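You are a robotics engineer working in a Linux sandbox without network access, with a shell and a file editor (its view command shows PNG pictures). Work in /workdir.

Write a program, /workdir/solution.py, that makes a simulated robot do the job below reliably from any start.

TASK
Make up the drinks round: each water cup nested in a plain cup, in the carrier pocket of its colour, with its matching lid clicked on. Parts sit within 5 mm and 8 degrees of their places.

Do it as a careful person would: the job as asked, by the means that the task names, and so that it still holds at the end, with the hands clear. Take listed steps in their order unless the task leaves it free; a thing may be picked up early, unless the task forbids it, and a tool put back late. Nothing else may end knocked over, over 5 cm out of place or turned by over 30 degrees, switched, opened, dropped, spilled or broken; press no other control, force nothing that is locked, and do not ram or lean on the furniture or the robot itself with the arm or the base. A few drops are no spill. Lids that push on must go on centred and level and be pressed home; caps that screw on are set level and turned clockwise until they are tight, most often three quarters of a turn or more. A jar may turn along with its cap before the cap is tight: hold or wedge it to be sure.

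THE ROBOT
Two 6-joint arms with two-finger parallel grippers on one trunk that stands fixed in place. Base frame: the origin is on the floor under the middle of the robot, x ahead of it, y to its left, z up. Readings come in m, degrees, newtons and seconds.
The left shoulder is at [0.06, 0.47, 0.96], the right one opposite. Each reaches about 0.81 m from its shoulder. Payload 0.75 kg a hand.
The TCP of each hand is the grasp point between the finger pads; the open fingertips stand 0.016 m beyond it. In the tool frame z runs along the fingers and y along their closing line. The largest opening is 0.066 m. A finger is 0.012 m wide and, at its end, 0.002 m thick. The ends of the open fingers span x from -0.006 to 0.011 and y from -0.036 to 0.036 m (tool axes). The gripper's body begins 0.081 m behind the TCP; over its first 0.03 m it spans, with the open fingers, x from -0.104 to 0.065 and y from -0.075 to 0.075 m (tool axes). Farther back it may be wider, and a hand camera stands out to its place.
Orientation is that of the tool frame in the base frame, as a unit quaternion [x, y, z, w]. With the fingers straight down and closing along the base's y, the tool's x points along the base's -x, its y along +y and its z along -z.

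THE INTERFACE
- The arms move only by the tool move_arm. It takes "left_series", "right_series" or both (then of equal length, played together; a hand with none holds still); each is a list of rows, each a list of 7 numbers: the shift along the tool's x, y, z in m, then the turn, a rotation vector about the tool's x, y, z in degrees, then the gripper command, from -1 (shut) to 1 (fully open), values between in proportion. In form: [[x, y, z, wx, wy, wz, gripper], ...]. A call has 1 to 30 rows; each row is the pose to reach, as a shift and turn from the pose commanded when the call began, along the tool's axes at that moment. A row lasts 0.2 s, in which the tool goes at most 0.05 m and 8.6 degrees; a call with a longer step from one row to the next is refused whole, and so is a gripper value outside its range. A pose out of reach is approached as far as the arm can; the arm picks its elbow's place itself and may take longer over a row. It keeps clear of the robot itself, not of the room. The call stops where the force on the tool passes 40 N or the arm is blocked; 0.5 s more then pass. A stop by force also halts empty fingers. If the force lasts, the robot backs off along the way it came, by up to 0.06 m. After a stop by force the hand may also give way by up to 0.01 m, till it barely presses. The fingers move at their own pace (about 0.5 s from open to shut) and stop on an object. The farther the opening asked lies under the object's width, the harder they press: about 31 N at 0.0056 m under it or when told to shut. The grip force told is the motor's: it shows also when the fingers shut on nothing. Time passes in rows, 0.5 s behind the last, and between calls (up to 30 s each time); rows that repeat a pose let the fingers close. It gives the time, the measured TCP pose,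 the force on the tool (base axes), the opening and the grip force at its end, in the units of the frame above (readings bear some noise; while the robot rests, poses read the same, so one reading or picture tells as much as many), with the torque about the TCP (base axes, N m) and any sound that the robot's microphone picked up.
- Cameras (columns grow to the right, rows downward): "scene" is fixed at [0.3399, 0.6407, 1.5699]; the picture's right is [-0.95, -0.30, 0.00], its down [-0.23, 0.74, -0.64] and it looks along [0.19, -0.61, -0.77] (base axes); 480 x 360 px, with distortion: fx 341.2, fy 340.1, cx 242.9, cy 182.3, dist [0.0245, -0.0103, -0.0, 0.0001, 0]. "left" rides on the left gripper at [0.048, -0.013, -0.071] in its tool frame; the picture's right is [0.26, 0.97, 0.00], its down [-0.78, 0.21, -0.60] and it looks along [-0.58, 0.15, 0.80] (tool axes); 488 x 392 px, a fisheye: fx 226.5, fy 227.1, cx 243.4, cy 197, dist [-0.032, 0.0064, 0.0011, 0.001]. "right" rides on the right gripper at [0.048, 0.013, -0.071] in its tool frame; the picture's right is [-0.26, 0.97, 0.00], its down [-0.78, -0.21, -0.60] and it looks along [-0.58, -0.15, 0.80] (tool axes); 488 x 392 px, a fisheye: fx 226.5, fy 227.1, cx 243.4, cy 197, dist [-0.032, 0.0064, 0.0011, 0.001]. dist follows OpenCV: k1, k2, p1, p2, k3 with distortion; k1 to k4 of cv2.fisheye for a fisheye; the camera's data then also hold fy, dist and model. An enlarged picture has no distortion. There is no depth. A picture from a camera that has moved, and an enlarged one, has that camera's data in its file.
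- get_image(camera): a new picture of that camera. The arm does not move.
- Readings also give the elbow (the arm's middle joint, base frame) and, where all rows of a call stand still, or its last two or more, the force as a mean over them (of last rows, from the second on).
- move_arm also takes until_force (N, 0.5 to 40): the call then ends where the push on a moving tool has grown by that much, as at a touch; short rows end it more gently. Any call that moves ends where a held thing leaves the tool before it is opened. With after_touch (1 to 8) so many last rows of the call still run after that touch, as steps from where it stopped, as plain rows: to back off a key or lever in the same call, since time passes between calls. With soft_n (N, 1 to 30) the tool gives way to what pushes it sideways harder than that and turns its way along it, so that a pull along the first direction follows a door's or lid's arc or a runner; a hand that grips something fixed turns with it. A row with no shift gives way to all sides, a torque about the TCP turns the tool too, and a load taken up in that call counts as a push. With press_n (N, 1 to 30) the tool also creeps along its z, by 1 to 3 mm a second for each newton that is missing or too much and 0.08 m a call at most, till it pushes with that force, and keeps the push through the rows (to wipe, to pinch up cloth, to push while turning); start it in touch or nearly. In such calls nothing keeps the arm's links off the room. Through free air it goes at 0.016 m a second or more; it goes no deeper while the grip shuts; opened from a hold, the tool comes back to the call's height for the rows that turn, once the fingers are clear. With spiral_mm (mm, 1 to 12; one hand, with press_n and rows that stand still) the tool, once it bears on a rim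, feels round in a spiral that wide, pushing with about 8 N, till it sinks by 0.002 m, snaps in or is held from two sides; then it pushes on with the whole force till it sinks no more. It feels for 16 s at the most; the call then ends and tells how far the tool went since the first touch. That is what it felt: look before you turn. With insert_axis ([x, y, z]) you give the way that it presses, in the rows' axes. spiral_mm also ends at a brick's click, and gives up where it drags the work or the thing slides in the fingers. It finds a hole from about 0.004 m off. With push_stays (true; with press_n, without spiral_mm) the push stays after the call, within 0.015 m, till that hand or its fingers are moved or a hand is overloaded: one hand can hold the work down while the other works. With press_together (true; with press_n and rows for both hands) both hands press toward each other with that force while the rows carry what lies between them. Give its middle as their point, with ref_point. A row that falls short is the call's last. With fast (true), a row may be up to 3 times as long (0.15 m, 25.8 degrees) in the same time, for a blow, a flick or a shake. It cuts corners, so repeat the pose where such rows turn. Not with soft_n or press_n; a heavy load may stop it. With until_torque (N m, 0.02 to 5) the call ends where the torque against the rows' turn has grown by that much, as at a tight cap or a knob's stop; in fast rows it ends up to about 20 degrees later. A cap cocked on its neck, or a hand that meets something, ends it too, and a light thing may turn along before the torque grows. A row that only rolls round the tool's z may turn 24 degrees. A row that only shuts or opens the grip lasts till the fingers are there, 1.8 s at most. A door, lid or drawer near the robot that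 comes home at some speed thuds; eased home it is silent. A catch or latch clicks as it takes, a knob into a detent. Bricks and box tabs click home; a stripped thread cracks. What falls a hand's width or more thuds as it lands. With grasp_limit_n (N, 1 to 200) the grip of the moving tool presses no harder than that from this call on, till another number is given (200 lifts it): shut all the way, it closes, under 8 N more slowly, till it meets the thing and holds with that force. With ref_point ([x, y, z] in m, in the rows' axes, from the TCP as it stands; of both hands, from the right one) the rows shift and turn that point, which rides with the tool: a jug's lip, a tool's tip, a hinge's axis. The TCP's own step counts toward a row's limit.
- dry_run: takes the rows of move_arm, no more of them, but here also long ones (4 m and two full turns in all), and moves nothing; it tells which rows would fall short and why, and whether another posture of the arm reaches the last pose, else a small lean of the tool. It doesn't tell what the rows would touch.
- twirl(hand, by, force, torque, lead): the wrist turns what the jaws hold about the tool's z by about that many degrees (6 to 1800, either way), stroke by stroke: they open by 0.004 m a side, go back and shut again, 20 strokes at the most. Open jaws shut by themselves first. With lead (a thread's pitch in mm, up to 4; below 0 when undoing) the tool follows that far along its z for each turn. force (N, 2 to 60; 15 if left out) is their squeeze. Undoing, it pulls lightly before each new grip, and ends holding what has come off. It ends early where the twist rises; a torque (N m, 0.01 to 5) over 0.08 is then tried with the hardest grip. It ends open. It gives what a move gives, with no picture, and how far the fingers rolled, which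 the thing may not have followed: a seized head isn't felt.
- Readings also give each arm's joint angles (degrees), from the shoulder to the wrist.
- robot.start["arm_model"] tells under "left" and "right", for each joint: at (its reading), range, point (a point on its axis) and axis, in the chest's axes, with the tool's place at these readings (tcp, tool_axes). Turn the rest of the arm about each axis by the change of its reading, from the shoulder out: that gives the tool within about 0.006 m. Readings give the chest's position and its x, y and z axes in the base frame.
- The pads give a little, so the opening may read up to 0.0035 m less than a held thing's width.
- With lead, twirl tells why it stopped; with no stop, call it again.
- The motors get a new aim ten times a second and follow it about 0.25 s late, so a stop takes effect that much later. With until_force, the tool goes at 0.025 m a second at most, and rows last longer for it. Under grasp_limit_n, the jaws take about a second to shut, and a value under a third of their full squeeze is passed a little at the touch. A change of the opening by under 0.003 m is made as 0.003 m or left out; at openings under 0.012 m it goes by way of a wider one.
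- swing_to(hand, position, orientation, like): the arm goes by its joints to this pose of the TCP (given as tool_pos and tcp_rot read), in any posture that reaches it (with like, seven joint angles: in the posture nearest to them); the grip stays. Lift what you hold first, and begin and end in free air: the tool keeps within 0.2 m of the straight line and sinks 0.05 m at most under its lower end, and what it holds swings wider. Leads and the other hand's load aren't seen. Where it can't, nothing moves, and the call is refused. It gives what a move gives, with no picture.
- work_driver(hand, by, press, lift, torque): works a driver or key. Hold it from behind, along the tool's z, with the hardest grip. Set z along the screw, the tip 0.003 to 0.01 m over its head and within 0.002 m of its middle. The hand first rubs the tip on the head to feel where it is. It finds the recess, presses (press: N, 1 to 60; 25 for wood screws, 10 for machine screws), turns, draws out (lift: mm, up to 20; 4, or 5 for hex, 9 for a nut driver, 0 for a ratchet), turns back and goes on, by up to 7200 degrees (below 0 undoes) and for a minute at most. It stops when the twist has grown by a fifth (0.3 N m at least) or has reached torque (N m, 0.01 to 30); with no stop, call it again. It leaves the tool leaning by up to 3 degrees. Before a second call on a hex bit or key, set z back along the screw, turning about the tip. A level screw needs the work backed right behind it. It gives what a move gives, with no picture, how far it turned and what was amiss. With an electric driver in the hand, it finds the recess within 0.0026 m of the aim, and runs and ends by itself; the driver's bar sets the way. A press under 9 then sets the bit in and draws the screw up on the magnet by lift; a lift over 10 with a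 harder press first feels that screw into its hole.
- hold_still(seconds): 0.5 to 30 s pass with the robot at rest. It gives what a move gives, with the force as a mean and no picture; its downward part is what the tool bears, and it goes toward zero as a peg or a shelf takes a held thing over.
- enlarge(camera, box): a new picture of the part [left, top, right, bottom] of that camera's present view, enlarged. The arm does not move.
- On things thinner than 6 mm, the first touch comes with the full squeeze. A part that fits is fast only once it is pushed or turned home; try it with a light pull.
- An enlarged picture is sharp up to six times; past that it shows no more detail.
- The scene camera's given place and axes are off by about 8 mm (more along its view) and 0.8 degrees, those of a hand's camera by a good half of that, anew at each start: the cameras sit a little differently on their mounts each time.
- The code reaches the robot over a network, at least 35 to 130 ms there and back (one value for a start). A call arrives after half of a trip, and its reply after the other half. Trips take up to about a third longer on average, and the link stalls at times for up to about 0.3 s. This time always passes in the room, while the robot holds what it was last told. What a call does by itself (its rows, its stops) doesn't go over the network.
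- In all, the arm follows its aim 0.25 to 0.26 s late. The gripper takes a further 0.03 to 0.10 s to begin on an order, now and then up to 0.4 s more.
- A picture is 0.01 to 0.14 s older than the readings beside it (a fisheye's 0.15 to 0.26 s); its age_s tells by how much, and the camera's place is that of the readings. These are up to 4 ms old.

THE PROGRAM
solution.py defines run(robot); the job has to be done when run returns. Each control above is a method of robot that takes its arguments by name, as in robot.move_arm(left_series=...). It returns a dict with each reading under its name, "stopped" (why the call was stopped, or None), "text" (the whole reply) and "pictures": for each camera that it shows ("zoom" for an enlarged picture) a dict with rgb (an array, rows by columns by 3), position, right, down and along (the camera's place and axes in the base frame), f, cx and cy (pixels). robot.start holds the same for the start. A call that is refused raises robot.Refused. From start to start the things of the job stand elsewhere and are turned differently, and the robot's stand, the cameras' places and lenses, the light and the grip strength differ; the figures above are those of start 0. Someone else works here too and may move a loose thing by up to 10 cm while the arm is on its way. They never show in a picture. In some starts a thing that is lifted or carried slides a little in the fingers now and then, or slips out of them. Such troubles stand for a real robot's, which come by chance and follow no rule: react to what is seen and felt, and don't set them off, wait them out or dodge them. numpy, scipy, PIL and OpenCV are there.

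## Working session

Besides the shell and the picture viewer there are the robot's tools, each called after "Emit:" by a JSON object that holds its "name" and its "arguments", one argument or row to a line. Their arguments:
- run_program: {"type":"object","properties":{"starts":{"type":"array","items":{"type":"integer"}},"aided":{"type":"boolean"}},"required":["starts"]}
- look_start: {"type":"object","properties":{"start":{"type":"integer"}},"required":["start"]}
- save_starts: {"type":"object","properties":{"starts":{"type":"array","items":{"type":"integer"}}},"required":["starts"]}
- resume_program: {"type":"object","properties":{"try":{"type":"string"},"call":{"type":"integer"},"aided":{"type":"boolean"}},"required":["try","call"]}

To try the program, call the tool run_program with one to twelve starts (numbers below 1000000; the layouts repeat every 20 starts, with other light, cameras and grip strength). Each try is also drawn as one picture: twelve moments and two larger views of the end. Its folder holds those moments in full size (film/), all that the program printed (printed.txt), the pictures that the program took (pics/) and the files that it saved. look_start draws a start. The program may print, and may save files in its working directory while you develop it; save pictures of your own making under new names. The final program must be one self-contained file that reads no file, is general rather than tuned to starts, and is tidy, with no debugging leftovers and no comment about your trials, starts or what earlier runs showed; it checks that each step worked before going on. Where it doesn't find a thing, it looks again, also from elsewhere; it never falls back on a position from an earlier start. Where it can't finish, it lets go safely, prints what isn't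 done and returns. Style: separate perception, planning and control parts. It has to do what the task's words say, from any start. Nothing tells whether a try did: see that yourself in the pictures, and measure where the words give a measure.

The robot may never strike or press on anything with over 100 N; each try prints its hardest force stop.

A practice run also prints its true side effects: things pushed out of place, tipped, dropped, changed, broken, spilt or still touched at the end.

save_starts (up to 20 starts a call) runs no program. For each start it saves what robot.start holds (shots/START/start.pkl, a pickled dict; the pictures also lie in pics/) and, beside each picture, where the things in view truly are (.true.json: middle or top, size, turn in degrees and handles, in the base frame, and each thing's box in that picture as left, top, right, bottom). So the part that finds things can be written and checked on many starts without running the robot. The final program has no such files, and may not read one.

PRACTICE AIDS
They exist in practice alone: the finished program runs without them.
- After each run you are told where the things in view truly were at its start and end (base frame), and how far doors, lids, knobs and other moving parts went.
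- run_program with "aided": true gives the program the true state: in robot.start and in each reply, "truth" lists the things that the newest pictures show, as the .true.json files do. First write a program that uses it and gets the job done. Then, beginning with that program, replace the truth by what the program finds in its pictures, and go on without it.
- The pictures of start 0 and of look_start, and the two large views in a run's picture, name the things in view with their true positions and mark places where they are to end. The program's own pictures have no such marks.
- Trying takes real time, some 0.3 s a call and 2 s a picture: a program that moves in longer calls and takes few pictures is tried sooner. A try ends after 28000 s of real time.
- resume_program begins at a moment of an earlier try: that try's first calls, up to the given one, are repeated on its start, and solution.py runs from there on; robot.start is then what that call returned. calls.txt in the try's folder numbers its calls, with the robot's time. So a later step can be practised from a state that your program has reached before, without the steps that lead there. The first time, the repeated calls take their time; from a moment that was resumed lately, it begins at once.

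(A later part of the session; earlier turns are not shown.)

```bash
cd /workdir; ls runs | tail -20; cat runs/019_start*/res.txt; cat dev/e8.py
```

```text
016_start33
016_start35
016_start37
016_start38
017_start0
017_start10
017_start26
017_start29
018_start0
018_start10
018_start26
018_start29
019_start0
019_start10
019_start12
019_start19
019_start22
019_start26
019_start29
019_start37
55 10 [-0.4] 54.4/1.3S8,54.4/1.7 [-0.3] 54.2/1.7S8,54.2/1.8 [-0.4] 54.7/1.0S8,54.7/0.8 [-0.6] 54.5/1.6S8,54.5/1.3 [-0.5] 54.7/1.3S8,54.7/1.3 [-0.4] 54.5/1.5S8,54.5/1.6 [-0.5] 55.0/1.2S8,55.0/1.1 [-0.3] 54.7/1.4S8,54.7/1.9 [-0.5]
55 7 [-0.5] 55.1/1.3S10,55.1/1.5 [-0.5] 54.2/1.3S8,54.2/1.7 [-0.7] 55.6/0.0S8,54.5/0.0 LOST [-0.6] 54.8/1.3S8,54.8/0.8 [-0.5] 54.6/1.0S8,55.1/1.1 [-0.4] 54.2/0.9S7,54.2/1.8 [-0.4] 56.4/0.9S7,55.2/0.1 LOST [-0.3] 54.6/0.0S7,55.0/1.7 [-0.3]
54 7 [-0.5] 53.9/1.8S10,53.9/2.2 [-0.5] 54.1/1.7S12,54.1/1.4 [-0.4] 54.0/2.0S11,54.0/1.9 [-0.5] 53.8/1.5S10,53.8/1.7 [-0.5] 53.8/1.8S9,53.8/1.6 [-0.4] 53.8/1.8S9,53.8/1.8 [-0.3] 53.8/1.0S10,53.8/1.5 [-0.4] 53.8/1.6S10,53.8/1.7 [-0.3]
54 10 [-0.6] 53.4/2.1S8,53.3/2.0 [-0.5] 53.8/2.4S8,53.8/2.1 [-0.5] 53.4/2.2S8,53.4/1.8 [-0.5] 53.8/1.6S8,53.8/1.5 [-0.5] 53.8/1.5S8,53.8/1.5 [-0.5] 53.6/1.9S8,53.6/2.0 [-0.5] 53.5/1.3S8,53.5/2.3 [-0.5] 53.4/1.7S8,53.4/1.9 [-0.4]
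54 10 [-0.5] 53.3/1.6S8,53.3/2.2 [-0.6] 53.3/2.4S8,53.3/2.4 [-0.5] 53.3/2.3S8,53.3/2.7 [-0.5] 54.7/1.9S8,53.6/0.1 LOST [-0.1] 52.9/1.8S7,52.9/2.2 [-0.2] 53.6/1.7S8,53.6/1.7 [-0.2] 53.3/1.0S8,53.3/2.1 [-0.0] 53.3/2.0S8,53.3/1.7 [-0.1]
55 7 [-0.5] 55.1/0.1S7,54.4/1.9 [-0.5] 54.4/1.6S8,54.4/1.4 [-0.5] 54.0/1.4S8,54.0/1.6 [-0.4] 53.6/1.7,53.6/1.3 [-0.5] 55.4/0.1S8,55.1/0.1 LOST [-0.6] 54.4/2.0S8,54.4/1.7 [-0.5] 54.0/0.9S8,54.0/1.8 [-0.5] 55.4/0.1S8,54.4/1.8 [-0.5]
54 7 [-0.6] 53.6/0.8S9,53.6/0.1 LOST [-0.8] 53.6/2.1S9,53.6/1.8 [-0.8] 53.6/1.5S9,53.6/1.5 [-0.8] 54.7/1.4S8,53.3/2.1 [-0.7] 54.0/0.7S10,54.0/1.5 [-0.8] 54.0/1.0S9,54.0/1.8 [-0.7] 53.6/0.1S8,54.4/1.2 [-0.7] 53.6/1.2S8,53.6/1.4 [-0.6]
55 10 [-0.7] 54.4/1.2S7,54.4/1.1 [-0.5] 54.4/1.6S8,54.4/1.4 [-0.5] 55.1/0.9S7,55.1/1.0 [-0.4] 54.0/2.5S7,53.6/0.9 [-0.3] 54.4/1.1S8,54.4/1.6 [-0.5] 54.4/0.9S7,54.4/1.2 [-0.4] 54.4/1.7S8,54.4/1.7 [-0.4] 54.4/1.0S8,54.4/1.2 [-0.3]
54 7 [-0.1] 55.1/1.1S9,53.5/1.8 [1.2]
54 10 [-0.2] 53.1/2.2S8,53.1/1.7 [-0.0] 53.1/1.9S8,53.1/2.1 [-0.1] 53.5/1.8S8,53.5/1.8 [-0.2] 54.8/0.1S7,54.5/0.2 LOST [-0.2] 53.1/2.0S7,53.1/1.5 [-0.2] 53.1/2.0S7,53.1/1.5 [-0.3] 53.1/1.9S8,53.1/2.4 [-0.4] 53.1/1.6S7,53.1/2.3 [-0.2]
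55 10 [-0.6] 54.8/1.1S8,54.8/1.1 [-0.4] 54.5/1.5S7,54.5/1.4 [-0.3] 54.1/1.8S7,54.1/1.6 [-0.4] 54.8/1.3S8,54.8/1.6 [-0.5] 54.1/1.7S8,54.5/1.6 [-0.2] 54.8/1.3S8,54.8/1.2 [-0.5] 54.5/1.3S8,54.5/1.0 [-0.4] 54.5/1.4S7,54.5/1.6 [-0.4]
55 10 [-0.8] 54.6/1.4S8,54.6/1.4 [-0.5] 54.2/2.4S6,54.2/1.3 [-0.5] 54.6/1.1S8,54.6/2.0 [-0.5] 54.2/1.8S7,54.2/1.0 [-0.6] 54.6/0.7S7,54.6/1.6 [-0.7] 54.2/1.1S7,54.2/1.3 [-0.7] 54.2/1.9S7,54.2/1.3 [-0.8] 54.6/1.3S8,54.6/1.1 [-0.6]
54 10 [-0.5] 53.4/2.3S8,53.4/1.8 [-0.4] 53.8/2.0S8,53.4/1.6 [-0.5] 54.2/1.6S8,54.2/2.0 [-0.3] 53.4/1.5S8,53.4/1.8 [-0.1] 53.4/2.2S8,53.4/2.3 [-0.4] 53.4/1.8S8,53.4/1.8 [0.0] 53.8/2.3S8,53.8/2.1 [-0.3] 53.4/2.2S8,53.4/1.8 [-0.7]
55 7 [-0.4] 53.4/2.6S8,53.4/1.9 [-0.5] 53.8/2.0,53.8/2.1 [-0.2] 53.4/1.6S7,53.4/2.0 [-0.1] 53.8/2.1,53.8/1.9 [-0.2] 53.4/1.7S7,53.4/1.4 [-0.1] 53.8/2.0S7,53.8/1.6 [-0.2] 55.0/1.7,55.0/1.3 [-0.2] 55.4/1.6,55.4/1.1 [0.7]
54 7 [-0.4] 54.2/1.7S10,54.2/1.5 [-0.3] 53.8/1.6S8,53.8/1.3 [-0.4] 53.8/1.6S8,53.8/1.7 [-0.3] 54.6/1.4S8,54.2/0.0 LOST [-0.1] 53.4/1.5S8,53.4/1.8 [-0.2] 53.0/1.7S7,53.0/2.2 [-0.1] 53.8/2.0S9,53.8/1.4 [-0.1] 51.5/2.6S7,53.4/1.9 [-0.0]
55 10 [-0.4] 54.8/1.1S8,54.8/0.9 [-0.5] 54.6/1.7S7,54.6/1.8 [-0.5] 54.8/1.3S8,54.8/1.2 [-0.4] 54.3/1.1S7,54.3/1.5 [-0.4] 54.8/1.5S8,54.8/1.0 [-0.4] 54.6/1.2S8,54.6/1.0 [-0.4] 54.3/1.9S8,54.3/1.7 [-0.5] 54.6/1.3S8,54.6/1.3 [-0.6]
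54 10 [-0.3] 53.9/2.1S8,53.9/1.9 [-0.3] 53.5/1.9S8,53.5/1.9 [-0.3] 53.9/2.2S8,53.9/1.7 [-0.4] 53.5/0.9S8,53.5/1.6 [-0.3] 53.7/2.0S8,53.7/2.4 [-0.3] 53.9/1.5S8,53.9/2.1 [-0.2] 53.7/1.5S8,53.7/1.8 [-0.3] 53.7/2.0S8,53.5/1.8 [-0.3]
54 7 [-0.3] 53.9/2.1S9,53.9/1.9 [-0.2] 53.9/1.4S10,53.7/1.5 [-0.3] 53.9/2.0S10,53.9/1.4 [-0.4] 53.9/1.8S10,53.9/2.4 [-0.4] 53.9/1.5S10,53.9/1.6 [-0.5] 53.9/2.0S10,53.9/1.5 [-0.4] 54.1/1.5S11,54.1/2.3 [-0.4] 54.3/1.3,54.3/1.8 [-0.4]
54 7 [-1.0] 54.2/1.3,54.2/1.3 [-0.8] 54.1/2.3S9,54.1/1.7 [-0.9] 53.7/1.8S9,53.7/2.1 [-1.0] 54.1/2.2S10,54.1/2.0 [-1.0] 53.7/1.8S9,53.7/1.9 [-0.9] 55.8/1.9S8,53.4/2.1 [-1.0] 53.9/1.8S9,53.7/2.1 [-1.1] 53.7/1.8S9,53.7/1.9 [-1.0]
55 10 [-0.5] 54.6/1.5S8,54.6/1.4 [-0.4] 54.2/2.4S8,54.2/1.8 [-0.5] 54.9/1.5S8,54.9/1.6 [-0.5] 54.7/1.6S8,54.7/1.5 [-0.4] 54.7/1.5S8,54.7/1.6 [-0.5] 54.7/1.6S8,54.7/1.4 [-0.6] 54.6/1.7S8,54.6/1.9 [-0.5] 54.4/1.6S8,54.4/1.4 [-0.5]
55 7 [-0.5] 55.9/1.1S8,55.9/0.1 LOST [-0.5] 54.1/1.5S8,54.1/1.4 [-0.5] 54.2/1.5S8,54.2/2.1 [-0.5] 55.1/0.1S8,55.3/0.1 LOST [-0.5] 55.3/0.2S8,55.1/1.4 [-0.4] 55.6/1.8S8,55.1/1.3 [-0.5] 55.1/0.8S7,55.9/0.0 LOST [-0.4] 54.1/1.6S8,54.1/1.5 [-0.6]
54 10 [-0.4] 53.4/1.7S8,53.4/2.1 [-0.6] 53.6/1.8S8,53.6/2.0 [-0.6] 53.4/1.8S8,53.4/2.3 [-0.6] 53.6/2.3S8,53.6/2.2 [-0.5] 51.9/3.8S8,53.6/2.2 [-0.4] 55.1/0.0S8,53.9/0.1 LOST [0.3] 53.6/1.1S7,53.6/0.8 [0.3] 53.7/1.9S8,53.7/1.2 [0.2]
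54 10 [-0.4] 53.5/1.9S8,53.5/2.3 [-0.6] 53.8/2.3S8,53.8/2.1 [-0.6] 54.3/1.6,54.3/1.5 [-0.7] 53.5/2.1S8,53.5/1.8 [-0.6] 53.5/1.5S8,53.5/2.0 [-0.7] 54.0/1.0S8,54.0/1.0 [-0.8] 54.9/2.4S8,54.6/0.1 LOST [-0.3] 53.2/1.0S7,53.2/2.0 [-0.3]
55 10 [-0.3] 54.3/1.6S7,54.3/1.2 [-0.2] 54.6/2.1S8,54.6/1.6 [-0.3] 54.3/1.5S8,54.3/1.8 [-0.2] 54.6/1.6S8,54.6/1.5 [-0.4] 54.6/1.9S8,54.6/0.9 [-0.2] 54.9/1.8S8,54.9/1.4 [-0.2] 54.6/1.2S8,54.6/1.5 [-0.3] 54.3/1.7S7,54.3/1.5 [-0.3]
55 7 [-0.2] 55.2/1.8S8,54.9/1.3 [-0.1] 54.3/1.6S8,54.3/1.2 [-0.1] 56.0/0.1S7,55.2/1.3 [-0.2] 55.7/1.9S7,55.2/1.5 [-0.3] 55.2/0.7,55.2/0.7 [-0.1] 54.9/0.1S7,55.2/1.2 [-0.2] 55.7/1.5S7,54.9/0.9 [-0.1] 54.6/1.5S8,54.6/0.9 [-0.2]
54 10 [-0.7] 53.4/1.8S8,53.4/1.9 [-0.6] 53.8/1.5S8,53.8/1.6 [-0.6] 53.0/2.1S8,53.0/2.3 [-0.6] 53.8/1.8S8,53.8/1.7 [-0.5] 53.0/1.7S8,53.0/2.6 [-0.7] 53.0/1.9S8,53.0/2.0 [-0.7] 53.0/1.7S8,53.0/2.5 [-0.5] 53.0/2.0S8,53.0/2.0 [-0.8]
55 7 [-0.2] 54.2/1.2S8,54.2/1.7 [-0.3] 54.6/0.0S7,55.0/1.1 [-0.2] 55.0/0.0S8,55.4/1.0 [-0.1] 54.2/2.1S7,53.8/1.7 [-0.1] 55.0/0.0S7,55.4/0.7 [-0.1] 54.2/2.3S7,53.8/1.3 [-0.0] 54.6/1.9S7,54.6/0.0 LOST [0.3] 55.4/0.0S6,55.0/0.1 LOST [0.4]
54 7 [-0.4] 53.4/1.9S8,53.4/1.6 [-0.3] 54.2/0.0S8,53.0/1.0 [0.9] 53.0/1.7S7,53.0/1.5 [0.9] 53.0/1.2,53.0/1.2 [1.0] 53.4/1.1S7,53.4/0.9 [0.9] 53.4/1.0S7,53.4/1.5 [0.9] 53.0/1.3S7,53.0/1.6 [0.9] 53.0/1.5S8,53.0/1.2 [0.9]
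55 10 [-0.4] 54.2/1.0S7,54.2/1.2 [-0.4] 54.6/1.2S8,54.6/1.0 [-0.4] 54.2/1.7S7,54.2/1.6 [-0.4] 54.6/1.7S7,54.6/0.9 [-0.4] 54.2/2.3S7,53.8/1.4 [-0.4] 54.2/1.8S7,54.2/0.8 [-0.3] 54.2/1.5S8,54.2/1.3 [-0.3] 54.2/2.0S7,54.2/1.4 [-0.3]
import random
def _prepare(job, thing):
    scene = job.scene
    pick = min((Planner(scene, thing, p).pick(False) for p in range(4)), key=lambda p: p.cost)
    if not np.isfinite(pick.cost): return None
    arm = job.use(pick.hand); arm.grip, arm.fingers, yaw = pick.grip, OPENING, thing.pose.yaw
    goal = lambda: Pose(thing.pose.p).spun(yaw)
    job.hover(arm, goal()); job.look(arm)
    job.steer(arm, thing, goal, 0.024, 2 * ROUGH)
    return arm, goal
def _try(arm, f, *a, **kw):
    try: f(*a, **kw); s = ''
    except Setback as e: s = 'S' + str(e).split('row')[-1][:3].strip()
    return '%.1f/%.1f%s%s' % (arm.opening * 1000, arm.reply[arm.hand + '_finger_force'], s, '!' + arm.reply['heard'] if arm.reply.get('heard') else '')
import copy
def _dent(job, arm, thing):
    v = arm.view(); c = copy.deepcopy(thing); c.squeeze = 0; c.pinch = c.pose.R.T @ v.tool.R[:, 1]; c.pose = Pose([*c.pose.p[:2], TRAY_Z], c.pose.R)
    m = fit_thing(v.picture, c, np.r_[.003, .003, .0005, .3 * DEG, .3 * DEG, .001], [o for o in job.scene.things if o is not thing])
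    return c.squeeze * 61, m
def fresh(job, R):
    for _ in range(8):
        if job.attempt(job.find_carrier) is True: break
    job.survey(); cups = [t for t in job.scene.loose if str(t) == 'plain cup']; res = []
    for thing, (ask, lim) in zip(cups, random.sample(CONFIGS, 4)):
        job.scene.allow_slide(thing, .002)
        got = job.attempt(_prepare, job, thing)
        if not isinstance(got, tuple): job.recover(); continue
        arm, goal = got; line = []
        for rep in range(9):
            job.scene.allow_slide(thing, .002)
            if job.attempt(job.steer, arm, thing, goal, 0, 1.5 * CLOSE): break
            d, m = _dent(job, arm, thing); line.append('[%.1f]' % d)
            if d > 1 or rep == 8: break
            g = goal(); a = _try(arm, arm.set_fingers, ask / 1000, lim)
            b = _try(arm, arm.reach, g.shifted(.04 * UP), .06)
            if not arm.in_step: _try(arm, arm.resync)
            z = min((t for t in arm.reply['truth'] if t['name'] == 'plain cup'), key=lambda t: np.linalg.norm(np.array(t['centre']) - arm.frame.p))['centre'][2] if 0 else None
            r = R.get_image(camera=arm.hand); z = min((t for t in r['truth'] if t['name'] == 'plain cup'), key=lambda t: np.linalg.norm(np.array(t['centre'][:2]) - arm.frame.p[:2]))['centre'][2]
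            if z < .795: line.append('%s,%s LOST' % (a, b))
            else: line.append('%s,%s' % (a, b)); _try(arm, arm.settle, g, ROUGH * [2, .6, 1])
            _try(arm, arm.set_fingers, OPENING)
        res.append('%s %s ' % (ask, lim) + ' '.join(line)); open('res.txt', 'w').write('\n'.join(res) + '\n')
        arm.rise(carrying_height(job.scene))
CONFIGS = [(55, 10), (55, 7), (54, 10), (54, 7)]
```

```bash
cd /workdir; wc -l src/*; cat src/40_control.py src/30_planning.py
```

```text
  226 src/00_geometry.py
  487 src/10_perception.py
  350 src/20_scene.py
  197 src/30_planning.py
  222 src/40_control.py
  319 src/50_job.py
 1801 total
# ======================================================================================
# Control: moving a soft arm to true poses, and working its fingers and camera
# ======================================================================================

ROW_TIME, ROW_SHIFT, ROW_TURN, MOST_ROWS = 0.2, 0.048, 8.3 * DEG, 30
FREE_SPEED, LOADED_SPEED, FINE_SPEED = 0.2, 0.13, 0.04
STIFFNESS = np.array([0.75, 4.0, 3.5, 0.6, 1.5, 0.4]) / DEG  # of the joints, in N m per radian


class Setback(Exception):
    """A step did not work out, and the job has to go on from a fresh look."""


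def tool_reading(reply, hand):
    return Pose(reply[f"{hand}_tool_pos"], Rotation.from_quat(reply[f"{hand}_tcp_rot"]).as_matrix())


class Arm:
    """One arm.  It steers the frame of the part that it holds, or is about to take."""

    def __init__(self, robot, hand, body):
        self.robot, self.hand, self.body, self.chain = robot, hand, body, body.chain
        self.grip = Pose([0, 0, 0])  # the tool in the steered frame
        self.held = None
        self.clicks = 0  # how many it has heard
        self.fingers = OPENING  # the opening asked for
        self.command = tool_reading(robot.start, hand)  # the pose last asked for
        self.in_step = False  # whether that pose is known exactly
        self.lag_errors = np.zeros((2, 6))
        self.read(robot.start)

    def read(self, reply):
        self.reply, self.opening = reply, reply[f"{self.hand}_opening"]
        angles = np.radians(reply[f"{self.hand}_joint angles"])[self.chain.used]
        self.q = self.chain.joints_at(tool_reading(reply, self.hand), angles)
        self.listen(reply)

    def listen(self, reply):
        self.clicks += any(sound in str(reply.get("heard")) for sound in ("snap", "click"))

    @property
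    def gripping(self):
        return self.opening > self.fingers + 0.002

    # ---- where the arm is, and where its joints have to go

    def frame_at(self, q):
        return self.body.tool(q)[0] @ self.grip.inverse()

    @property
    def frame(self):
        return self.frame_at(self.q)

    def posture(self, goal, near, yaw_slack=2 * DEG):
        """Joint angles near `near` that put the frame at `goal`, giving way only in its yaw."""
        weight = 1 / np.r_[[0.0001] * 3, 0.05 * DEG, 0.05 * DEG, yaw_slack]
        q, pull = near.copy(), np.diag(1 / (np.array([30, 30, 30, 8, 30, 30]) * DEG))
        for _ in range(12):
            tool, by_errors = self.body.tool(q)
            frame, jacobian = tool @ self.grip.inverse(), by_errors[:, :6]
            jacobian[:3] += np.cross(jacobian[3:].T, frame.p - tool.p).T
            step = np.linalg.lstsq(np.vstack([jacobian * weight[:, None], pull]),
                                   np.r_[frame.twist_to(goal) * weight, pull @ (near - q)], rcond=None)[0]
            largest = np.abs(step).max()
            q += step * min(1, 8 * DEG / max(largest, 1e-9))
            q[2] = max(q[2], self.chain.zeros[2] + 8 * DEG)
            if largest < 0.02 * DEG:
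                break
        return q

    def path_to(self, end, speed):
        """Postures, one for each row, that ease the frame round the shoulder to the posture `end`."""
        first, last = self.frame, self.frame_at(end)
        offsets = np.array([first.p, last.p]) - self.chain.shoulder
        polar = np.array([[math.hypot(x, y), math.atan2(y, x), z] for x, y, z in offsets])
        count = math.ceil(max(np.linalg.norm(last.p - first.p) / (speed * ROW_TIME),
                              np.abs(end - self.q).max() / (6 * DEG), 1e-3))
        ramp = min(count, 3)
        shares = np.convolve(np.ones(count), np.ones(ramp)).cumsum() / (count * ramp)
        path = []
        for share in shares[:-1]:
            radius, angle, height = polar[0] + share * (polar[1] - polar[0])
            guess = self.q + share * (end - self.q)
            axes = self.frame_at(guess).R
            if self.held:
                upright = first.R[:, 2] + share * (last.R[:, 2] - first.R[:, 2])
                axes = turn(np.cross(axes[:, 2], upright)) @ axes
            place = self.chain.shoulder + [radius * math.cos(angle), radius * math.sin(angle), height]
            path.append(self.posture(Pose(place, axes), guess, 90 * DEG))
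        return path + [end]

    def lag(self, q, senses):
        """How far from its command friction and weight leave each joint, after it has turned
        forward (1) or back (-1).  A command half way between the two (0) holds it still."""
        tool, _, joints = self.chain.forward(q)
        levers = np.linalg.norm((np.array([joints[2], joints[4], tool.p]) - self.chain.shoulder)[:, :2], axis=1)
        load = levers @ [0.4, 0.4, 0.2]
        forward, back = self.lag_errors + DEG * np.array([
            [-0.2, 1.37 * load - 0.24, 0.03, -0.25, -0.3, -0.25],
            [0.2, 4.8 * load + 0.59, 0.93, 0.25, 0.25, 0.25]])
        return (forward + back + senses * (forward - back)) / 2

    # ---- moving

    def resync(self):
        """Make the robot's command known, by asking for the pose at which the tool is."""
        tool = self.chain.forward(self.q)[0]
        self.read(self.robot.swing_to(
            hand=self.hand, position=tool.p.tolist(),
            orientation=Rotation.from_matrix(tool.R).as_quat().tolist(),
            like=list(self.reply[f"{self.hand}_joint angles"])))
        self.command, self.in_step = tool, True

    def send(self, poses, **options):
        """Command these poses in turn, with rows put in where a step would be too long."""
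        steps = [self.command]
        for pose in poses:
            before, twist = steps[-1], steps[-1].twist_to(pose)
            count = 1 + int(max(np.linalg.norm(twist[:3]) / ROW_SHIFT, np.linalg.norm(twist[3:]) / ROW_TURN))
            steps += [before.moved(twist * (k + 1) / count) for k in range(count)]
        steps.pop(0)
        while steps:
            rows, origin = [], self.command
            while steps and len(rows) < MOST_ROWS and (not rows or np.linalg.norm(rows[-1][3:6]) < 150):
                self.command = steps.pop(0)
                twist = origin.twist_to(self.command)
                rows.append(np.r_[twist[:3] @ origin.R, twist[3:] @ origin.R / DEG,
                                  2 * self.fingers / OPENING - 1].tolist())
            self.read(self.robot.move_arm(**{f"{self.hand}_series": rows}, **options))
            trouble = self.reply["stopped"] or next((key for key in self.reply if "out of reach" in key), None)
            if trouble:
                self.command, self.in_step = tool_reading(self.reply, self.hand), False
                raise Setback(f"the {self.hand} arm was stopped: {trouble}")

    def follow(self, path):
        """Take the joints through the postures of `path`, leading each by its lag."""
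        track = np.array([self.q, *path])
        senses, mark, turning = np.zeros((len(path), 6)), self.q.copy(), np.zeros(6)
        for k, q in enumerate(path):
            moved = np.abs(q - mark) > 0.06 * DEG
            turning[moved], mark[moved] = np.sign(q - mark)[moved], q[moved]
            senses[k] = turning
        # The first row only takes up the slack, and the last two let the arm come to rest.
        commands = [q - self.lag(q, sense) for q, sense in zip(track, [senses[min(1, len(path) - 1)], *senses])]
        self.send([self.chain.forward(q)[0] for q in commands + commands[-1:] * 2])
        miss = np.clip(self.q - path[-1], -0.5 * DEG, 0.5 * DEG) * self.in_step
        rolls = math.sin(self.q[4]) ** 2  # with a straight wrist, the two rolls stand in for each other
        self.lag_errors += 0.35 * miss * [1, 1, 1, rolls, 1, rolls] * [turning > 0, turning < 0]

    def travel(self, goal):
        """Go a long way, through free air."""
        if not self.in_step:
            self.resync()
        tool = goal @ self.grip
        near = self.chain.joints_for(self.chain.bends(tool.p, tool.R))
        if np.isnan(near).any():
            raise Setback(f"the {self.hand} arm cannot reach that far")
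        self.follow(self.path_to(self.posture(goal, near), LOADED_SPEED if self.held else FREE_SPEED))

    def reach(self, goal, speed=FINE_SPEED):
        """Go a short way, in a straight line."""
        self.follow(self.path_to(self.posture(goal, self.q), speed))

    def miss(self, goal):
        """How far the frame is from `goal`: across, in height, and in lean."""
        twist = self.frame.twist_to(goal)
        return np.array([np.linalg.norm(twist[:2]), abs(twist[2]), np.linalg.norm(twist[3:5])])

    def settle(self, goal, tolerance):
        """Go to `goal`, and correct by the joints' readings till the frame is that near it."""
        learnt = self.lag_errors.copy()
        for attempt in range(5):
            before = self.frame.p
            self.reach(goal)
            if (self.miss(goal) < tolerance).all():
                return
            place = self.frame.p
            if attempt and place[2] > goal.p[2] + 0.005 and np.linalg.norm(place - before) < 0.001:
                self.lag_errors = learnt
                raise Setback(f"something is in the way of the {self.hand} hand")

    def rise(self, height):
        frame = self.frame
        if frame.p[2] < height - 0.005:
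            self.reach(Pose([*frame.p[:2], height], frame.R), LOADED_SPEED / 2)

    def push(self, q, force):
        """Press straight down at the frame, by commanding the soft joints beyond the posture `q`."""
        lever = self.frame_at(q).p - self.body.tool(q)[0].p
        torques = -force * np.r_[UP, np.cross(lever, UP)] @ self.chain.forward(q)[1]
        command = q - self.lag(q, np.array([0, 1, 0, 0, 0, 0])) + torques / STIFFNESS
        pose = self.chain.forward(command)[0]
        self.send([self.command.moved(self.command.twist_to(pose) / 2)] + [pose] * 3)

    def set_fingers(self, opening, force=10.0):
        """Open or shut the fingers, with the joints held still."""
        self.fingers = opening
        still = self.chain.forward(self.q - self.lag(self.q, 0))[0]
        self.send([still] * (12 if force < 8 else 8), grasp_limit_n=force)

    # ---- seeing

    def view(self):
        """A new picture, with the camera and what the hand holds placed as they are believed to be."""
        reply = self.robot.get_image(camera=self.hand)
        self.listen(reply)
        picture = Picture(reply["pictures"][self.hand])
        if self.body.mount is None:
            nominal = tool_reading(self.reply, self.hand).inverse() @ picture.pose
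            mount, match = fit_mount(picture, nominal, self.opening)
            if match < CERTAIN:
                raise Setback(f"the {self.hand} fingers do not show clearly")
            self.body.mount = mount
        view = View(picture, self.body, self.q, [])
        view.aim()
        picture.mask_fingers(view.tool, self.opening)
        if self.held:
            self.held.pose = self.frame
            view.held.append(self.held)
        return view


# ======================================================================================
# Planning: which hand takes which part, by which grip, and where it sets it down
# ======================================================================================

TILTS, TURNS = np.arange(0, 57, 4) * DEG, np.arange(0, 360, 6) * DEG
RELAY_COST, SKEW_COST = 8.0, 60.0  # of setting a part down on the way, and of a lid left askew
# Points of the left hand that could meet a neighbour: its camera's underside and its body.
HAND_POINTS = np.array(
    [[x, y, z] for x, z in ((0.058, -0.063), (0.066, -0.08)) for y in (-0.031, -0.02, -0.009, 0.002)]
    + [[x, y, z] for x, z in ((0.037, -0.081), (0.045, -0.11)) for y in np.linspace(-0.075, 0.075, 7)])
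FINGER_POINTS = np.vstack([TIP_FRONT, TIP_BACK, FINGER_HEEL, FINGER_ROOT[:3]]
                          + [TIP_FRONT + share * (FINGER_KNEE - TIP_FRONT) for share in (0.25, 0.5, 0.75)])


def open_width(thing):
    """How far the fingers stand open on their way to and from a part."""
    return 0.059 if thing.kind == "lid" else OPENING


def closing(thing):
    """The opening asked for, and the force allowed, to hold a part.  A plain cup cracks easily."""
    if thing.kind == "lid":
        return 0.04, 10.0
    return (0.04, 3.0) if thing.colour == "white" else (0.047, 9.0)


def grip_on(thing, tilt):
    """The tool's pose in the part's frame, for a grip across a cup's rim or a lid's boss."""
    if thing.kind == "lid":
        pad, height = np.array([0.0055, 0, 0.0105]) + tilt * np.array([0.0025, 0, 0.002]), 0.0125
    else:
        pad, height = np.array([0.0045, 0, 0.001 if thing.colour == "white" else 0.004]), 0.061
    axes = tool_axes(0, tilt)
    return Pose(height * UP - axes @ pad, axes)


def release_height(thing):
    """How far over its seat a part is let go, so that the fingertips stay off the rim below."""
    return 0.004 if thing.kind == "cup" and thing.colour != "white" else 0.0


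def distance_to(thing, points):
    """How far the points are from a thing, taken as a column that stands on the tray."""
    local = thing.pose.inverse() @ points
    if thing.kind == "carrier":
        beside = np.abs(local[..., :2]).max(-1) - CARRIER_HALF
    else:
        beside = np.hypot(local[..., 0], local[..., 1]) - LID_RADIUS
    return np.maximum(beside, local[..., 2] - thing.height)


@dataclass
class Pick:
    hand: str
    thing: Thing
    grip: Pose  # the tool in the part's frame
    pocket: int
    cost: float
    origin: Pose | None = None  # where the part stood when the fingers shut on it


@dataclass
class Placing:
    spot: Pose | None  # where on the tray the part is set down; None for its seat in the carrier
    spin: float  # by how much the part is turned there


class Planner:
    """Rates a part's grips, laid out by tilt and by turn about the part, at places of the map."""

    def __init__(self, scene, thing, pocket):
        self.scene, self.thing = scene, thing
        self.seat = scene.seat(pocket, len(scene.stacks[pocket])).shifted(release_height(thing) * UP)
        self.pocket, self.grips = pocket, [grip_on(thing, tilt) for tilt in TILTS]
        self.skew_costs = np.where((TURNS > 0) & (thing.kind == "lid"), SKEW_COST, 0.0)
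        self.arrivals = {hand: self.onward(self.rate(hand, self.seat), self.skew_costs)
                         for hand in HANDS}

    def rate(self, hand, pose, grips=None):
        """The cost of each grip with the part at `pose`.  Measured `grips` get more leeway."""
        chain, leeway, grips = self.scene.bodies[hand].chain, grips is not None, grips or self.grips
        spins = np.array([pose.spun(angle).R for angle in TURNS])
        axes = np.array([spins @ grip.R for grip in grips])
        places = np.array([spins @ grip.p for grip in grips]) + pose.p
        tilt = np.arccos(np.clip(-axes[..., 2, 2], -1, 1))
        cost = ((tilt - 16 * DEG) / (22 * DEG)) ** 2
        for lift in (0, carrying_height(self.scene) - pose.p[2]):
            bends = chain.bends(places + lift * UP, axes)
            _, _, elbow, roll, bend, spin = np.moveaxis(bends, -1, 0) / DEG
            joints = chain.joints_for(bends)
            room = np.minimum(joints - chain.limits[:, 0], chain.limits[:, 1] - joints).min(-1)
            fits = ((elbow > 19 - 5 * leeway) & (room > (2.5 - 1.5 * leeway) * DEG) & (np.abs(spin) < 150)
                    & (np.abs(roll) < np.where(bend > 10, 70, 35) + 10 * leeway))
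            strain = ((np.maximum(55 - elbow, 0) / 20) ** 3 + (roll / 45) ** 2 + (spin / 130) ** 2
                      + np.exp(-(bend / 12) ** 2) + 10 * np.exp(-np.abs(room) / (3 * DEG)))
            cost = cost + np.where(fits, strain / 2, np.inf)
        gap = self.clearance(hand, places, axes, pose)
        crowding = (np.maximum(0.016 - gap, 0) / 0.006) ** 2
        return np.where(gap > 0.005 - 0.003 * leeway, cost + crowding, np.inf)

    def clearance(self, hand, places, axes, pose):
        fingers = [on_finger(FINGER_POINTS, side, open_width(self.thing)) for side in (-1, 1)]
        points = np.vstack([HAND_POINTS * [1, 1 if hand == "left" else -1, 1], *fingers])
        points = places[..., None, :] + points @ axes.swapaxes(-1, -2)
        gap = points[..., :len(HAND_POINTS), 2].min(-1) - TRAY_Z - 0.003
        for other in self.scene.things:
            apart = np.linalg.norm((other.pose.p - pose.p)[:2])
            if other is self.scene.carrier or (other is not self.thing and 0.04 < apart < 0.19):
                gap = np.minimum(gap, distance_to(other, points).min(-1))
        return gap

    @staticmethod
    def onward(costs, spin_costs):
        """For each grip, the least cost of setting the part down, over all spins of the part."""
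        return np.min([np.roll(costs, -k, axis=1) + extra for k, extra in enumerate(spin_costs)], axis=0)

    def spots(self):
        """Free places on the tray, each with the cost of finishing from there for each spin."""
        scene = self.scene
        known = np.vstack([scene.footing, (scene.carrier.pose @ (0.06 * CORNERS))[:, :2]])
        sides = ConvexHull(known).equations
        others = [other for other in scene.things if other is not self.thing]
        for x in np.arange(known[:, 0].min(), known[:, 0].max(), 0.025):
            for y in np.arange(known[:, 1].min(), known[:, 1].max(), 0.025):
                spot = standing((x, y))
                if (sides @ [x, y, 1]).max() > 0.005 or np.linalg.norm(spot.p - self.seat.p) > 0.33:
                    continue
                gap = min(distance_to(other, spot.p) for other in others) - LID_RADIUS
                if gap > 0.012:
                    rates = {hand: self.rate(hand, spot) for hand in HANDS}
                    finish = [min((np.roll(rates[hand], -k, axis=1) + self.arrivals[hand]).min()
                                  for hand in HANDS) for k in range(len(TURNS))]
                    yield spot, rates, np.array(finish) + RELAY_COST + 0.02 / gap

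    def allows(self, hand, grip):
        """Whether the hand can take the part by this grip where the part now stands."""
        return np.isfinite(self.rate(hand, self.thing.pose, [grip])[0, 0])

    def pick(self, relay):
        """The best way to take the part, straight to its seat or else by way of a free spot."""
        after = dict(self.arrivals)
        for _, rates, finish in self.spots() if relay else []:
            after = {hand: np.minimum(after[hand], self.onward(rates[hand], finish)) for hand in HANDS}
        totals = np.array([self.rate(hand, self.thing.pose) + after[hand] for hand in HANDS])
        hand, tilt, spin = np.unravel_index(totals.argmin(), totals.shape)
        grip = Pose([0, 0, 0]).spun(TURNS[spin]) @ self.grips[tilt]
        return Pick(HANDS[hand], self.thing, grip, self.pocket, totals.min())

    def placing(self, hand, grip):
        """The best place for the part as it is now held; None if the hand can reach none."""
        costs = self.rate(hand, self.seat, [grip])[0] + self.skew_costs
        options = [(costs.min(), Placing(None, TURNS[costs.argmin()]))]
        for spot, _, finish in self.spots() if costs.min() > 2 * RELAY_COST else []:
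            costs = self.rate(hand, spot, [grip])[0] + np.minimum(finish, 2 * SKEW_COST)
            options.append((costs.min(), Placing(spot, TURNS[costs.argmin()])))
        cost, placing = min(options, key=lambda option: option[0])
        return placing if np.isfinite(cost) else None


def carrying_height(scene):
    """The height at which the foot of a carried part clears everything else."""
    return max([TRAY_Z + CUP_HEIGHT] + [thing.top[2] for thing in scene.things]) + 0.024


def next_pick(scene, pockets):
    """The next transfer.  Far pockets come first, since the hand reaches over the near ones."""
    def remoteness(pocket):
        return min(np.linalg.norm(scene.seat(pocket, 0).p - body.chain.shoulder)
                   for body in scene.bodies.values())

    picks, best = [], None
    for pocket in sorted(pockets, key=remoteness, reverse=True):
        planners = [Planner(scene, thing, pocket) for thing in scene.loose
                    if str(thing) == str(scene.next_part(pocket))]
        for relay in (False, True):
            picks += [planner.pick(relay) for planner in planners]
            best = min(picks, key=lambda pick: pick.cost, default=None)
            if best and best.cost < (4 if relay else 1.6) * RELAY_COST:
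                return best
    return best if best and np.isfinite(best.cost) else None


def viewpoint(chain, place):
    """A tool pose, high over the tray, whose camera has `place` in the clear part of its view."""
    offset = np.asarray(place)[:2] - chain.shoulder[:2]
    reach = np.clip(np.linalg.norm(offset) - 0.09, 0.25, 0.56)
    tilt = np.interp(reach, (0.44, 0.56), (8 * DEG, 24 * DEG))
    return Pose([*(chain.shoulder[:2] + reach * unit(offset)), 1.0], tool_axes(bearing(offset), tilt))


def parking(chain, tilt):
    """A tool pose that is out of the other arm's way."""
    azimuth = -math.copysign(15 * DEG, chain.shoulder[1])
    place = chain.shoulder + turn(UP * azimuth) @ [0.23 + 0.2 * math.sin(tilt), 0, 0.08]
    return Pose(place, tool_axes(azimuth, tilt))
```

```bash
cd /workdir; cat src/50_job.py
```

```text
# ======================================================================================
# The job: one transfer after another, each checked before the next begins
# ======================================================================================

# Places at which the carrier is looked for, and places around it at which the parts are.
FIRST_VIEWS = ((0.52, 0.02), (0.50, 0.12), (0.50, -0.1), (0.44, 0.0), (0.60, 0.0), (0.4, 0.15),
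               (0.4, -0.15), (0.6, 0.15), (0.6, -0.15))
SURVEY = np.array([(-0.06, -0.28), (-0.15, -0.1), (-0.15, 0.1), (-0.06, 0.28), (-0.14, 0.36),
                   (0.04, 0.18), (0.04, -0.18), (-0.14, -0.36), (0.04, -0.38), (0.0, 0.0),
                   (-0.2, 0.0), (0.04, 0.38)])
AROUND = np.array([(0.0, 0.0), (-0.07, 0.07), (-0.07, -0.07), (0.07, 0.0)])
# Tolerances across, in height and in lean.
ROUGH = np.array([0.0015, 0.004, 1.5 * DEG])
CLOSE = np.array([0.0012, 0.002, 1.5 * DEG])
EXACT = np.array([0.0008, 0.0015, 1.2 * DEG])
PRESS_FORCES = (2, 5, 8, 11, 14, 18, 22)
MOST_STEPS, MOST_FAILURES = 100, 9  # in all, and for one part


class Job:
    def __init__(self, robot):
        self.troubles = (Setback, robot.Refused)
        self.scene = Scene({hand: Chain(robot.start, hand) for hand in HANDS})
        self.arms = {hand: Arm(robot, hand, self.scene.bodies[hand]) for hand in HANDS}
        self.out = set(HANDS)  # the hands that are not parked
        self.pick = None  # the transfer under way
        self.unfound = []  # the parts that the last survey left missing
        self.failures = np.zeros((len(CORNERS), len(LAYERS) + 1), int)  # by pocket and layer

    @property
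    def holder(self):
        return next((arm for arm in self.arms.values() if arm.held), None)

    @property
    def missing(self):
        return self.scene.missing([self.holder.held] if self.holder else [])

    # ---- looking

    def look(self, arm):
        view = arm.view()
        self.scene.begin(view)
        view.aim()
        if arm.held:
            self.check_hold(arm, view)
        self.scene.observe(view)

    def check_hold(self, arm, view):
        """Measure how the part lies in the fingers."""
        thing = arm.held
        spread = np.r_[[0.003] * 3, 4 * DEG, 4 * DEG, 0.01 * DEG]
        starts = np.outer([0, -0.007, -0.014], UP)
        if not (arm.gripping and seek_thing(view.picture, thing, spread, self.scene.stacked, starts)):
            raise Setback(f"the {thing} is not in the fingers as it should be")
        arm.grip = thing.pose.inverse() @ view.tool

    def sight(self, arm, mark):
        """Take a picture, and make sure that the thing `mark` is still where the map has it."""
        self.look(arm)
        if mark is None:
            return
        if mark not in self.scene.located:
            raise Setback(f"the {mark} has moved")
        if mark.match is not None and mark.match < DOUBTFUL:
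            self.scene.forget(mark)
            raise Setback(f"the {mark} does not show where it should")

    def look_at(self, hand, place):
        arm = self.use(hand)
        arm.grip = Pose([0, 0, 0])
        arm.travel(viewpoint(arm.chain, place))
        self.look(arm)

    def find_carrier(self):
        """Line both cameras up by the carrier.  Returns whether that has been done."""
        for hand, body in self.scene.bodies.items():
            for place in FIRST_VIEWS:
                if not body.aligned:
                    self.look_at(hand, place)
        return all(body.aligned for body in self.scene.bodies.values())

    def survey(self, shift=(0, 0)):
        """Look about till every part is on the map, first where parts were last seen."""
        scene = self.scene
        free = [arm for arm in self.arms.values() if not arm.held]
        places = [place[:2] + offset for offset in AROUND for place in scene.vacated[-3:]]
        for place in [*places, *(scene.carrier.pose.p[:2] + SURVEY + shift)]:
            if self.missing:
                arm = min(free, key=lambda arm: np.linalg.norm(arm.chain.shoulder[:2] - place))
                self.look_at(arm.hand, place)
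        scene.vacated, self.unfound = [], self.missing

    # ---- moving

    def use(self, hand):
        """Clear the way for one arm."""
        for other in self.out - {hand}:
            self.park(self.arms[other])
        self.out.add(hand)
        return self.arms[hand]

    def park(self, arm):
        if arm.held:
            tilt = math.acos(-arm.grip.R[2, 2])
        else:
            arm.grip, tilt = Pose([0, 0, 0]), 10 * DEG
        arm.travel(parking(arm.chain, tilt) @ arm.grip.inverse())
        self.out.discard(arm.hand)

    def hover(self, arm, goal):
        """Go over everything else to the place above `goal`."""
        arm.travel(Pose([*goal.p[:2], carrying_height(self.scene)], goal.R))

    def steer(self, arm, mark, goal, height, tolerance):
        """Bring the frame to `height` over `goal()`, which goes by the thing `mark`, and see
        that it is there."""
        for _ in range(4):
            aim = goal().shifted(height * UP)
            arm.settle(aim, tolerance)
            self.sight(arm, mark)
            seen = goal().shifted(height * UP)
            if np.linalg.norm(seen.p - aim.p) > 0.012:
                raise Setback(f"the {mark} has moved")
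            if (arm.miss(seen) < 1.3 * tolerance).all():
                return
        if (arm.miss(seen) > 2.5 * tolerance).any():
            raise Setback(f"the {arm.hand} hand does not come to rest over the {mark or 'tray'}")

    # ---- one transfer

    def take(self, pick):
        arm, thing, scene = self.use(pick.hand), pick.thing, self.scene
        arm.grip, arm.fingers, yaw = pick.grip, open_width(thing), thing.pose.yaw

        def goal():
            return Pose(thing.pose.p).spun(yaw)

        self.hover(arm, goal())
        scene.allow_slide(thing, 0.002)
        self.sight(arm, thing)
        if not Planner(scene, thing, pick.pocket).allows(pick.hand, thing.pose.inverse() @ goal() @ pick.grip):
            raise Setback(f"the {thing} cannot be taken as planned")
        self.steer(arm, thing, goal, 0.024, ROUGH)
        self.steer(arm, thing, goal, 0, CLOSE)
        arm.set_fingers(*closing(thing))
        if not arm.gripping:
            scene.forget(thing)
            raise Setback(f"the fingers have missed the {thing}")
        pick.origin = goal()
        arm.grip = thing.pose.inverse() @ arm.body.tool(arm.q)[0]
        arm.held, thing.pinch = thing, arm.grip.R[:, 1]
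        thing.squeeze = max(0, 1 - (arm.opening + PAD_GIVE) / thing.width)
        scene.remove(thing)
        arm.rise(carrying_height(scene))
        self.look(arm)

    def deliver(self, pick):
        arm, thing, scene = self.use(pick.hand), pick.thing, self.scene
        placing = Planner(scene, thing, pick.pocket).placing(arm.hand, arm.grip)
        if placing is None:
            self.put_back(pick)
            raise Setback(f"the {thing} cannot be delivered as it is held")
        if placing.spot:
            self.set_down(arm, placing.spot.spun(placing.spin))
            return
        stack = scene.stacks[pick.pocket]
        layer, mark = len(stack), stack[-1] if stack else scene.carrier

        def goal():
            if len(stack) != layer:
                raise Setback(f"the {mark} does not sit in its place")
            return scene.seat(pick.pocket, layer).spun(placing.spin)

        self.hover(arm, goal())
        scene.allow_slide(scene.carrier, 0.002)
        self.sight(arm, mark)
        if thing.kind == "cup":
            self.nest(arm, mark, goal)
        else:
            self.press(arm, mark, goal)
        self.let_go(arm, goal(), stack)
        if thing not in stack:
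            raise Setback(f"the {thing} does not sit in its place")

    def nest(self, arm, mark, goal):
        """Lower the held cup into the pocket or the cup `mark`."""
        self.steer(arm, mark, goal, mark.top[2] - goal().p[2] + 0.008, ROUGH)
        down = goal().shifted(release_height(arm.held) * UP)
        arm.settle(down, CLOSE * [1.5, 1, 1])
        if (arm.miss(down) > 3 * CLOSE * [1.5, 1, 1]).any():
            raise Setback(f"the {arm.held} does not go into the {mark}")

    def press(self, arm, mark, goal):
        """Centre the held lid on the cup `mark`, and press harder and harder till it clicks."""
        clicks = arm.clicks
        for count in (4, 5, 5, len(PRESS_FORCES)):
            self.steer(arm, mark, goal, 0.009, CLOSE)
            arm.settle(goal().shifted(0.0052 * UP), EXACT)
            centred = arm.q
            for force in PRESS_FORCES[:count]:
                arm.push(centred, force)
                if arm.clicks > clicks:
                    arm.held.clicked = True
                    return
        raise Setback(f"the {arm.held} does not click")

    def set_down(self, arm, spot):
        """Stand the held part on the tray, from where it can be taken by another grip."""
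        self.hover(arm, spot)
        self.steer(arm, None, lambda: spot, 0.012, 2 * ROUGH)
        arm.settle(spot, ROUGH * [2, 0.4, 1])
        self.let_go(arm, spot)

    def put_back(self, pick):
        """Stand the held part where it was taken from."""
        arm = self.use(pick.hand)
        self.hover(arm, pick.origin)
        arm.reach(pick.origin)
        self.let_go(arm, pick.origin)

    def let_go(self, arm, pose, stack=None):
        thing, scene = arm.held, self.scene
        arm.held, thing.pose, thing.pinch = None, pose, np.zeros(3)
        scene.add(thing, scene.ON_TRAY if pose.p[2] < TRAY_Z + 0.002 else scene.IN_CARRIER)
        if stack is not None:
            stack.append(thing)
        arm.set_fingers(open_width(thing))
        arm.rise(carrying_height(scene))
        self.look(arm)

    # ---- the whole round

    def open_pockets(self):
        """The pockets that are to be filled next: one layer is finished before the next is begun."""
        layers = {pocket: len(stack) for pocket, stack in enumerate(self.scene.stacks)
                  if len(stack) in LAYERS and self.failures[pocket].max() < MOST_FAILURES}
        return [pocket for pocket in layers if layers[pocket] == min(layers.values())]

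    def step(self):
        """Do the next thing that is to be done.  Returns False when there is none."""
        if not self.find_carrier():
            return False
        if self.missing not in ([], self.unfound):
            self.survey()
        if "carrier" in self.missing:
            self.survey((0.04, 0.05))
            return "carrier" not in self.missing
        if self.holder:
            self.deliver(self.pick)
            self.pick = None
            return True
        pockets = self.open_pockets()
        self.pick = next_pick(self.scene, pockets)
        if self.pick:
            self.take(self.pick)
        elif pockets:
            self.failures[pockets] += MOST_FAILURES // 3
            self.survey(0.05 * ring(3)[self.failures[pockets].max() // 3 % 3, :2])
        return bool(pockets)

    def recover(self):
        """After a setback, bring the hands clear, with nothing in them that is not held well."""
        pick, scene = self.pick, self.scene
        for hand in sorted(self.out):
            arm = self.arms[hand]
            if arm.held and not arm.gripping:
                scene.vacated.append(arm.frame.p)
                arm.held = None
            if pick and not arm.held and arm.fingers < open_width(pick.thing) - 0.01:
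                arm.set_fingers(open_width(pick.thing))
            arm.rise(carrying_height(scene))
        if pick:
            layer = len(scene.stacks[pick.pocket])
            self.failures[pick.pocket, layer] += 1
            if self.holder and (self.failures[pick.pocket, layer] % 3 == 0
                                or str(pick.thing) != str(scene.next_part(pick.pocket))):
                self.put_back(pick)

    def attempt(self, action, *arguments):
        """Run an action.  Returns its result, or the trouble that ended it."""
        try:
            return action(*arguments)
        except self.troubles as trouble:
            print(f"Setback: {trouble}")
            return trouble

    def carry_out(self):
        outcome = True
        for _ in range(MOST_STEPS):
            outcome = self.attempt(self.recover if isinstance(outcome, Exception) else self.step)
            if outcome is False:
                break
        self.withdraw()
        self.report()

    def withdraw(self):
        """Leave nothing in the hands, and take them away from the work."""
        for _ in range(3):
            self.pick = self.pick if self.holder else None
            if self.holder:
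                self.attempt(self.put_back, self.pick)
            outcomes = [self.attempt(self.recover)]
            outcomes += [self.attempt(self.park, self.arms[hand]) for hand in sorted(self.out)]
            if not self.holder and not any(outcomes):
                return

    def report(self):
        scene = self.scene
        if "carrier" in self.missing:
            print("Not done: the carrier was not found.")
            return
        undone = [f"the {part_of_stack(colour, layer)} of the {colour} pocket"
                  for colour, stack in zip(scene.carrier.colour, scene.stacks) for layer in LAYERS
                  if layer >= len(stack)]
        print(f"Not done: {', '.join(undone)}." if undone else "The round is made up.")


def run(robot):
    Job(robot).carry_out()
```

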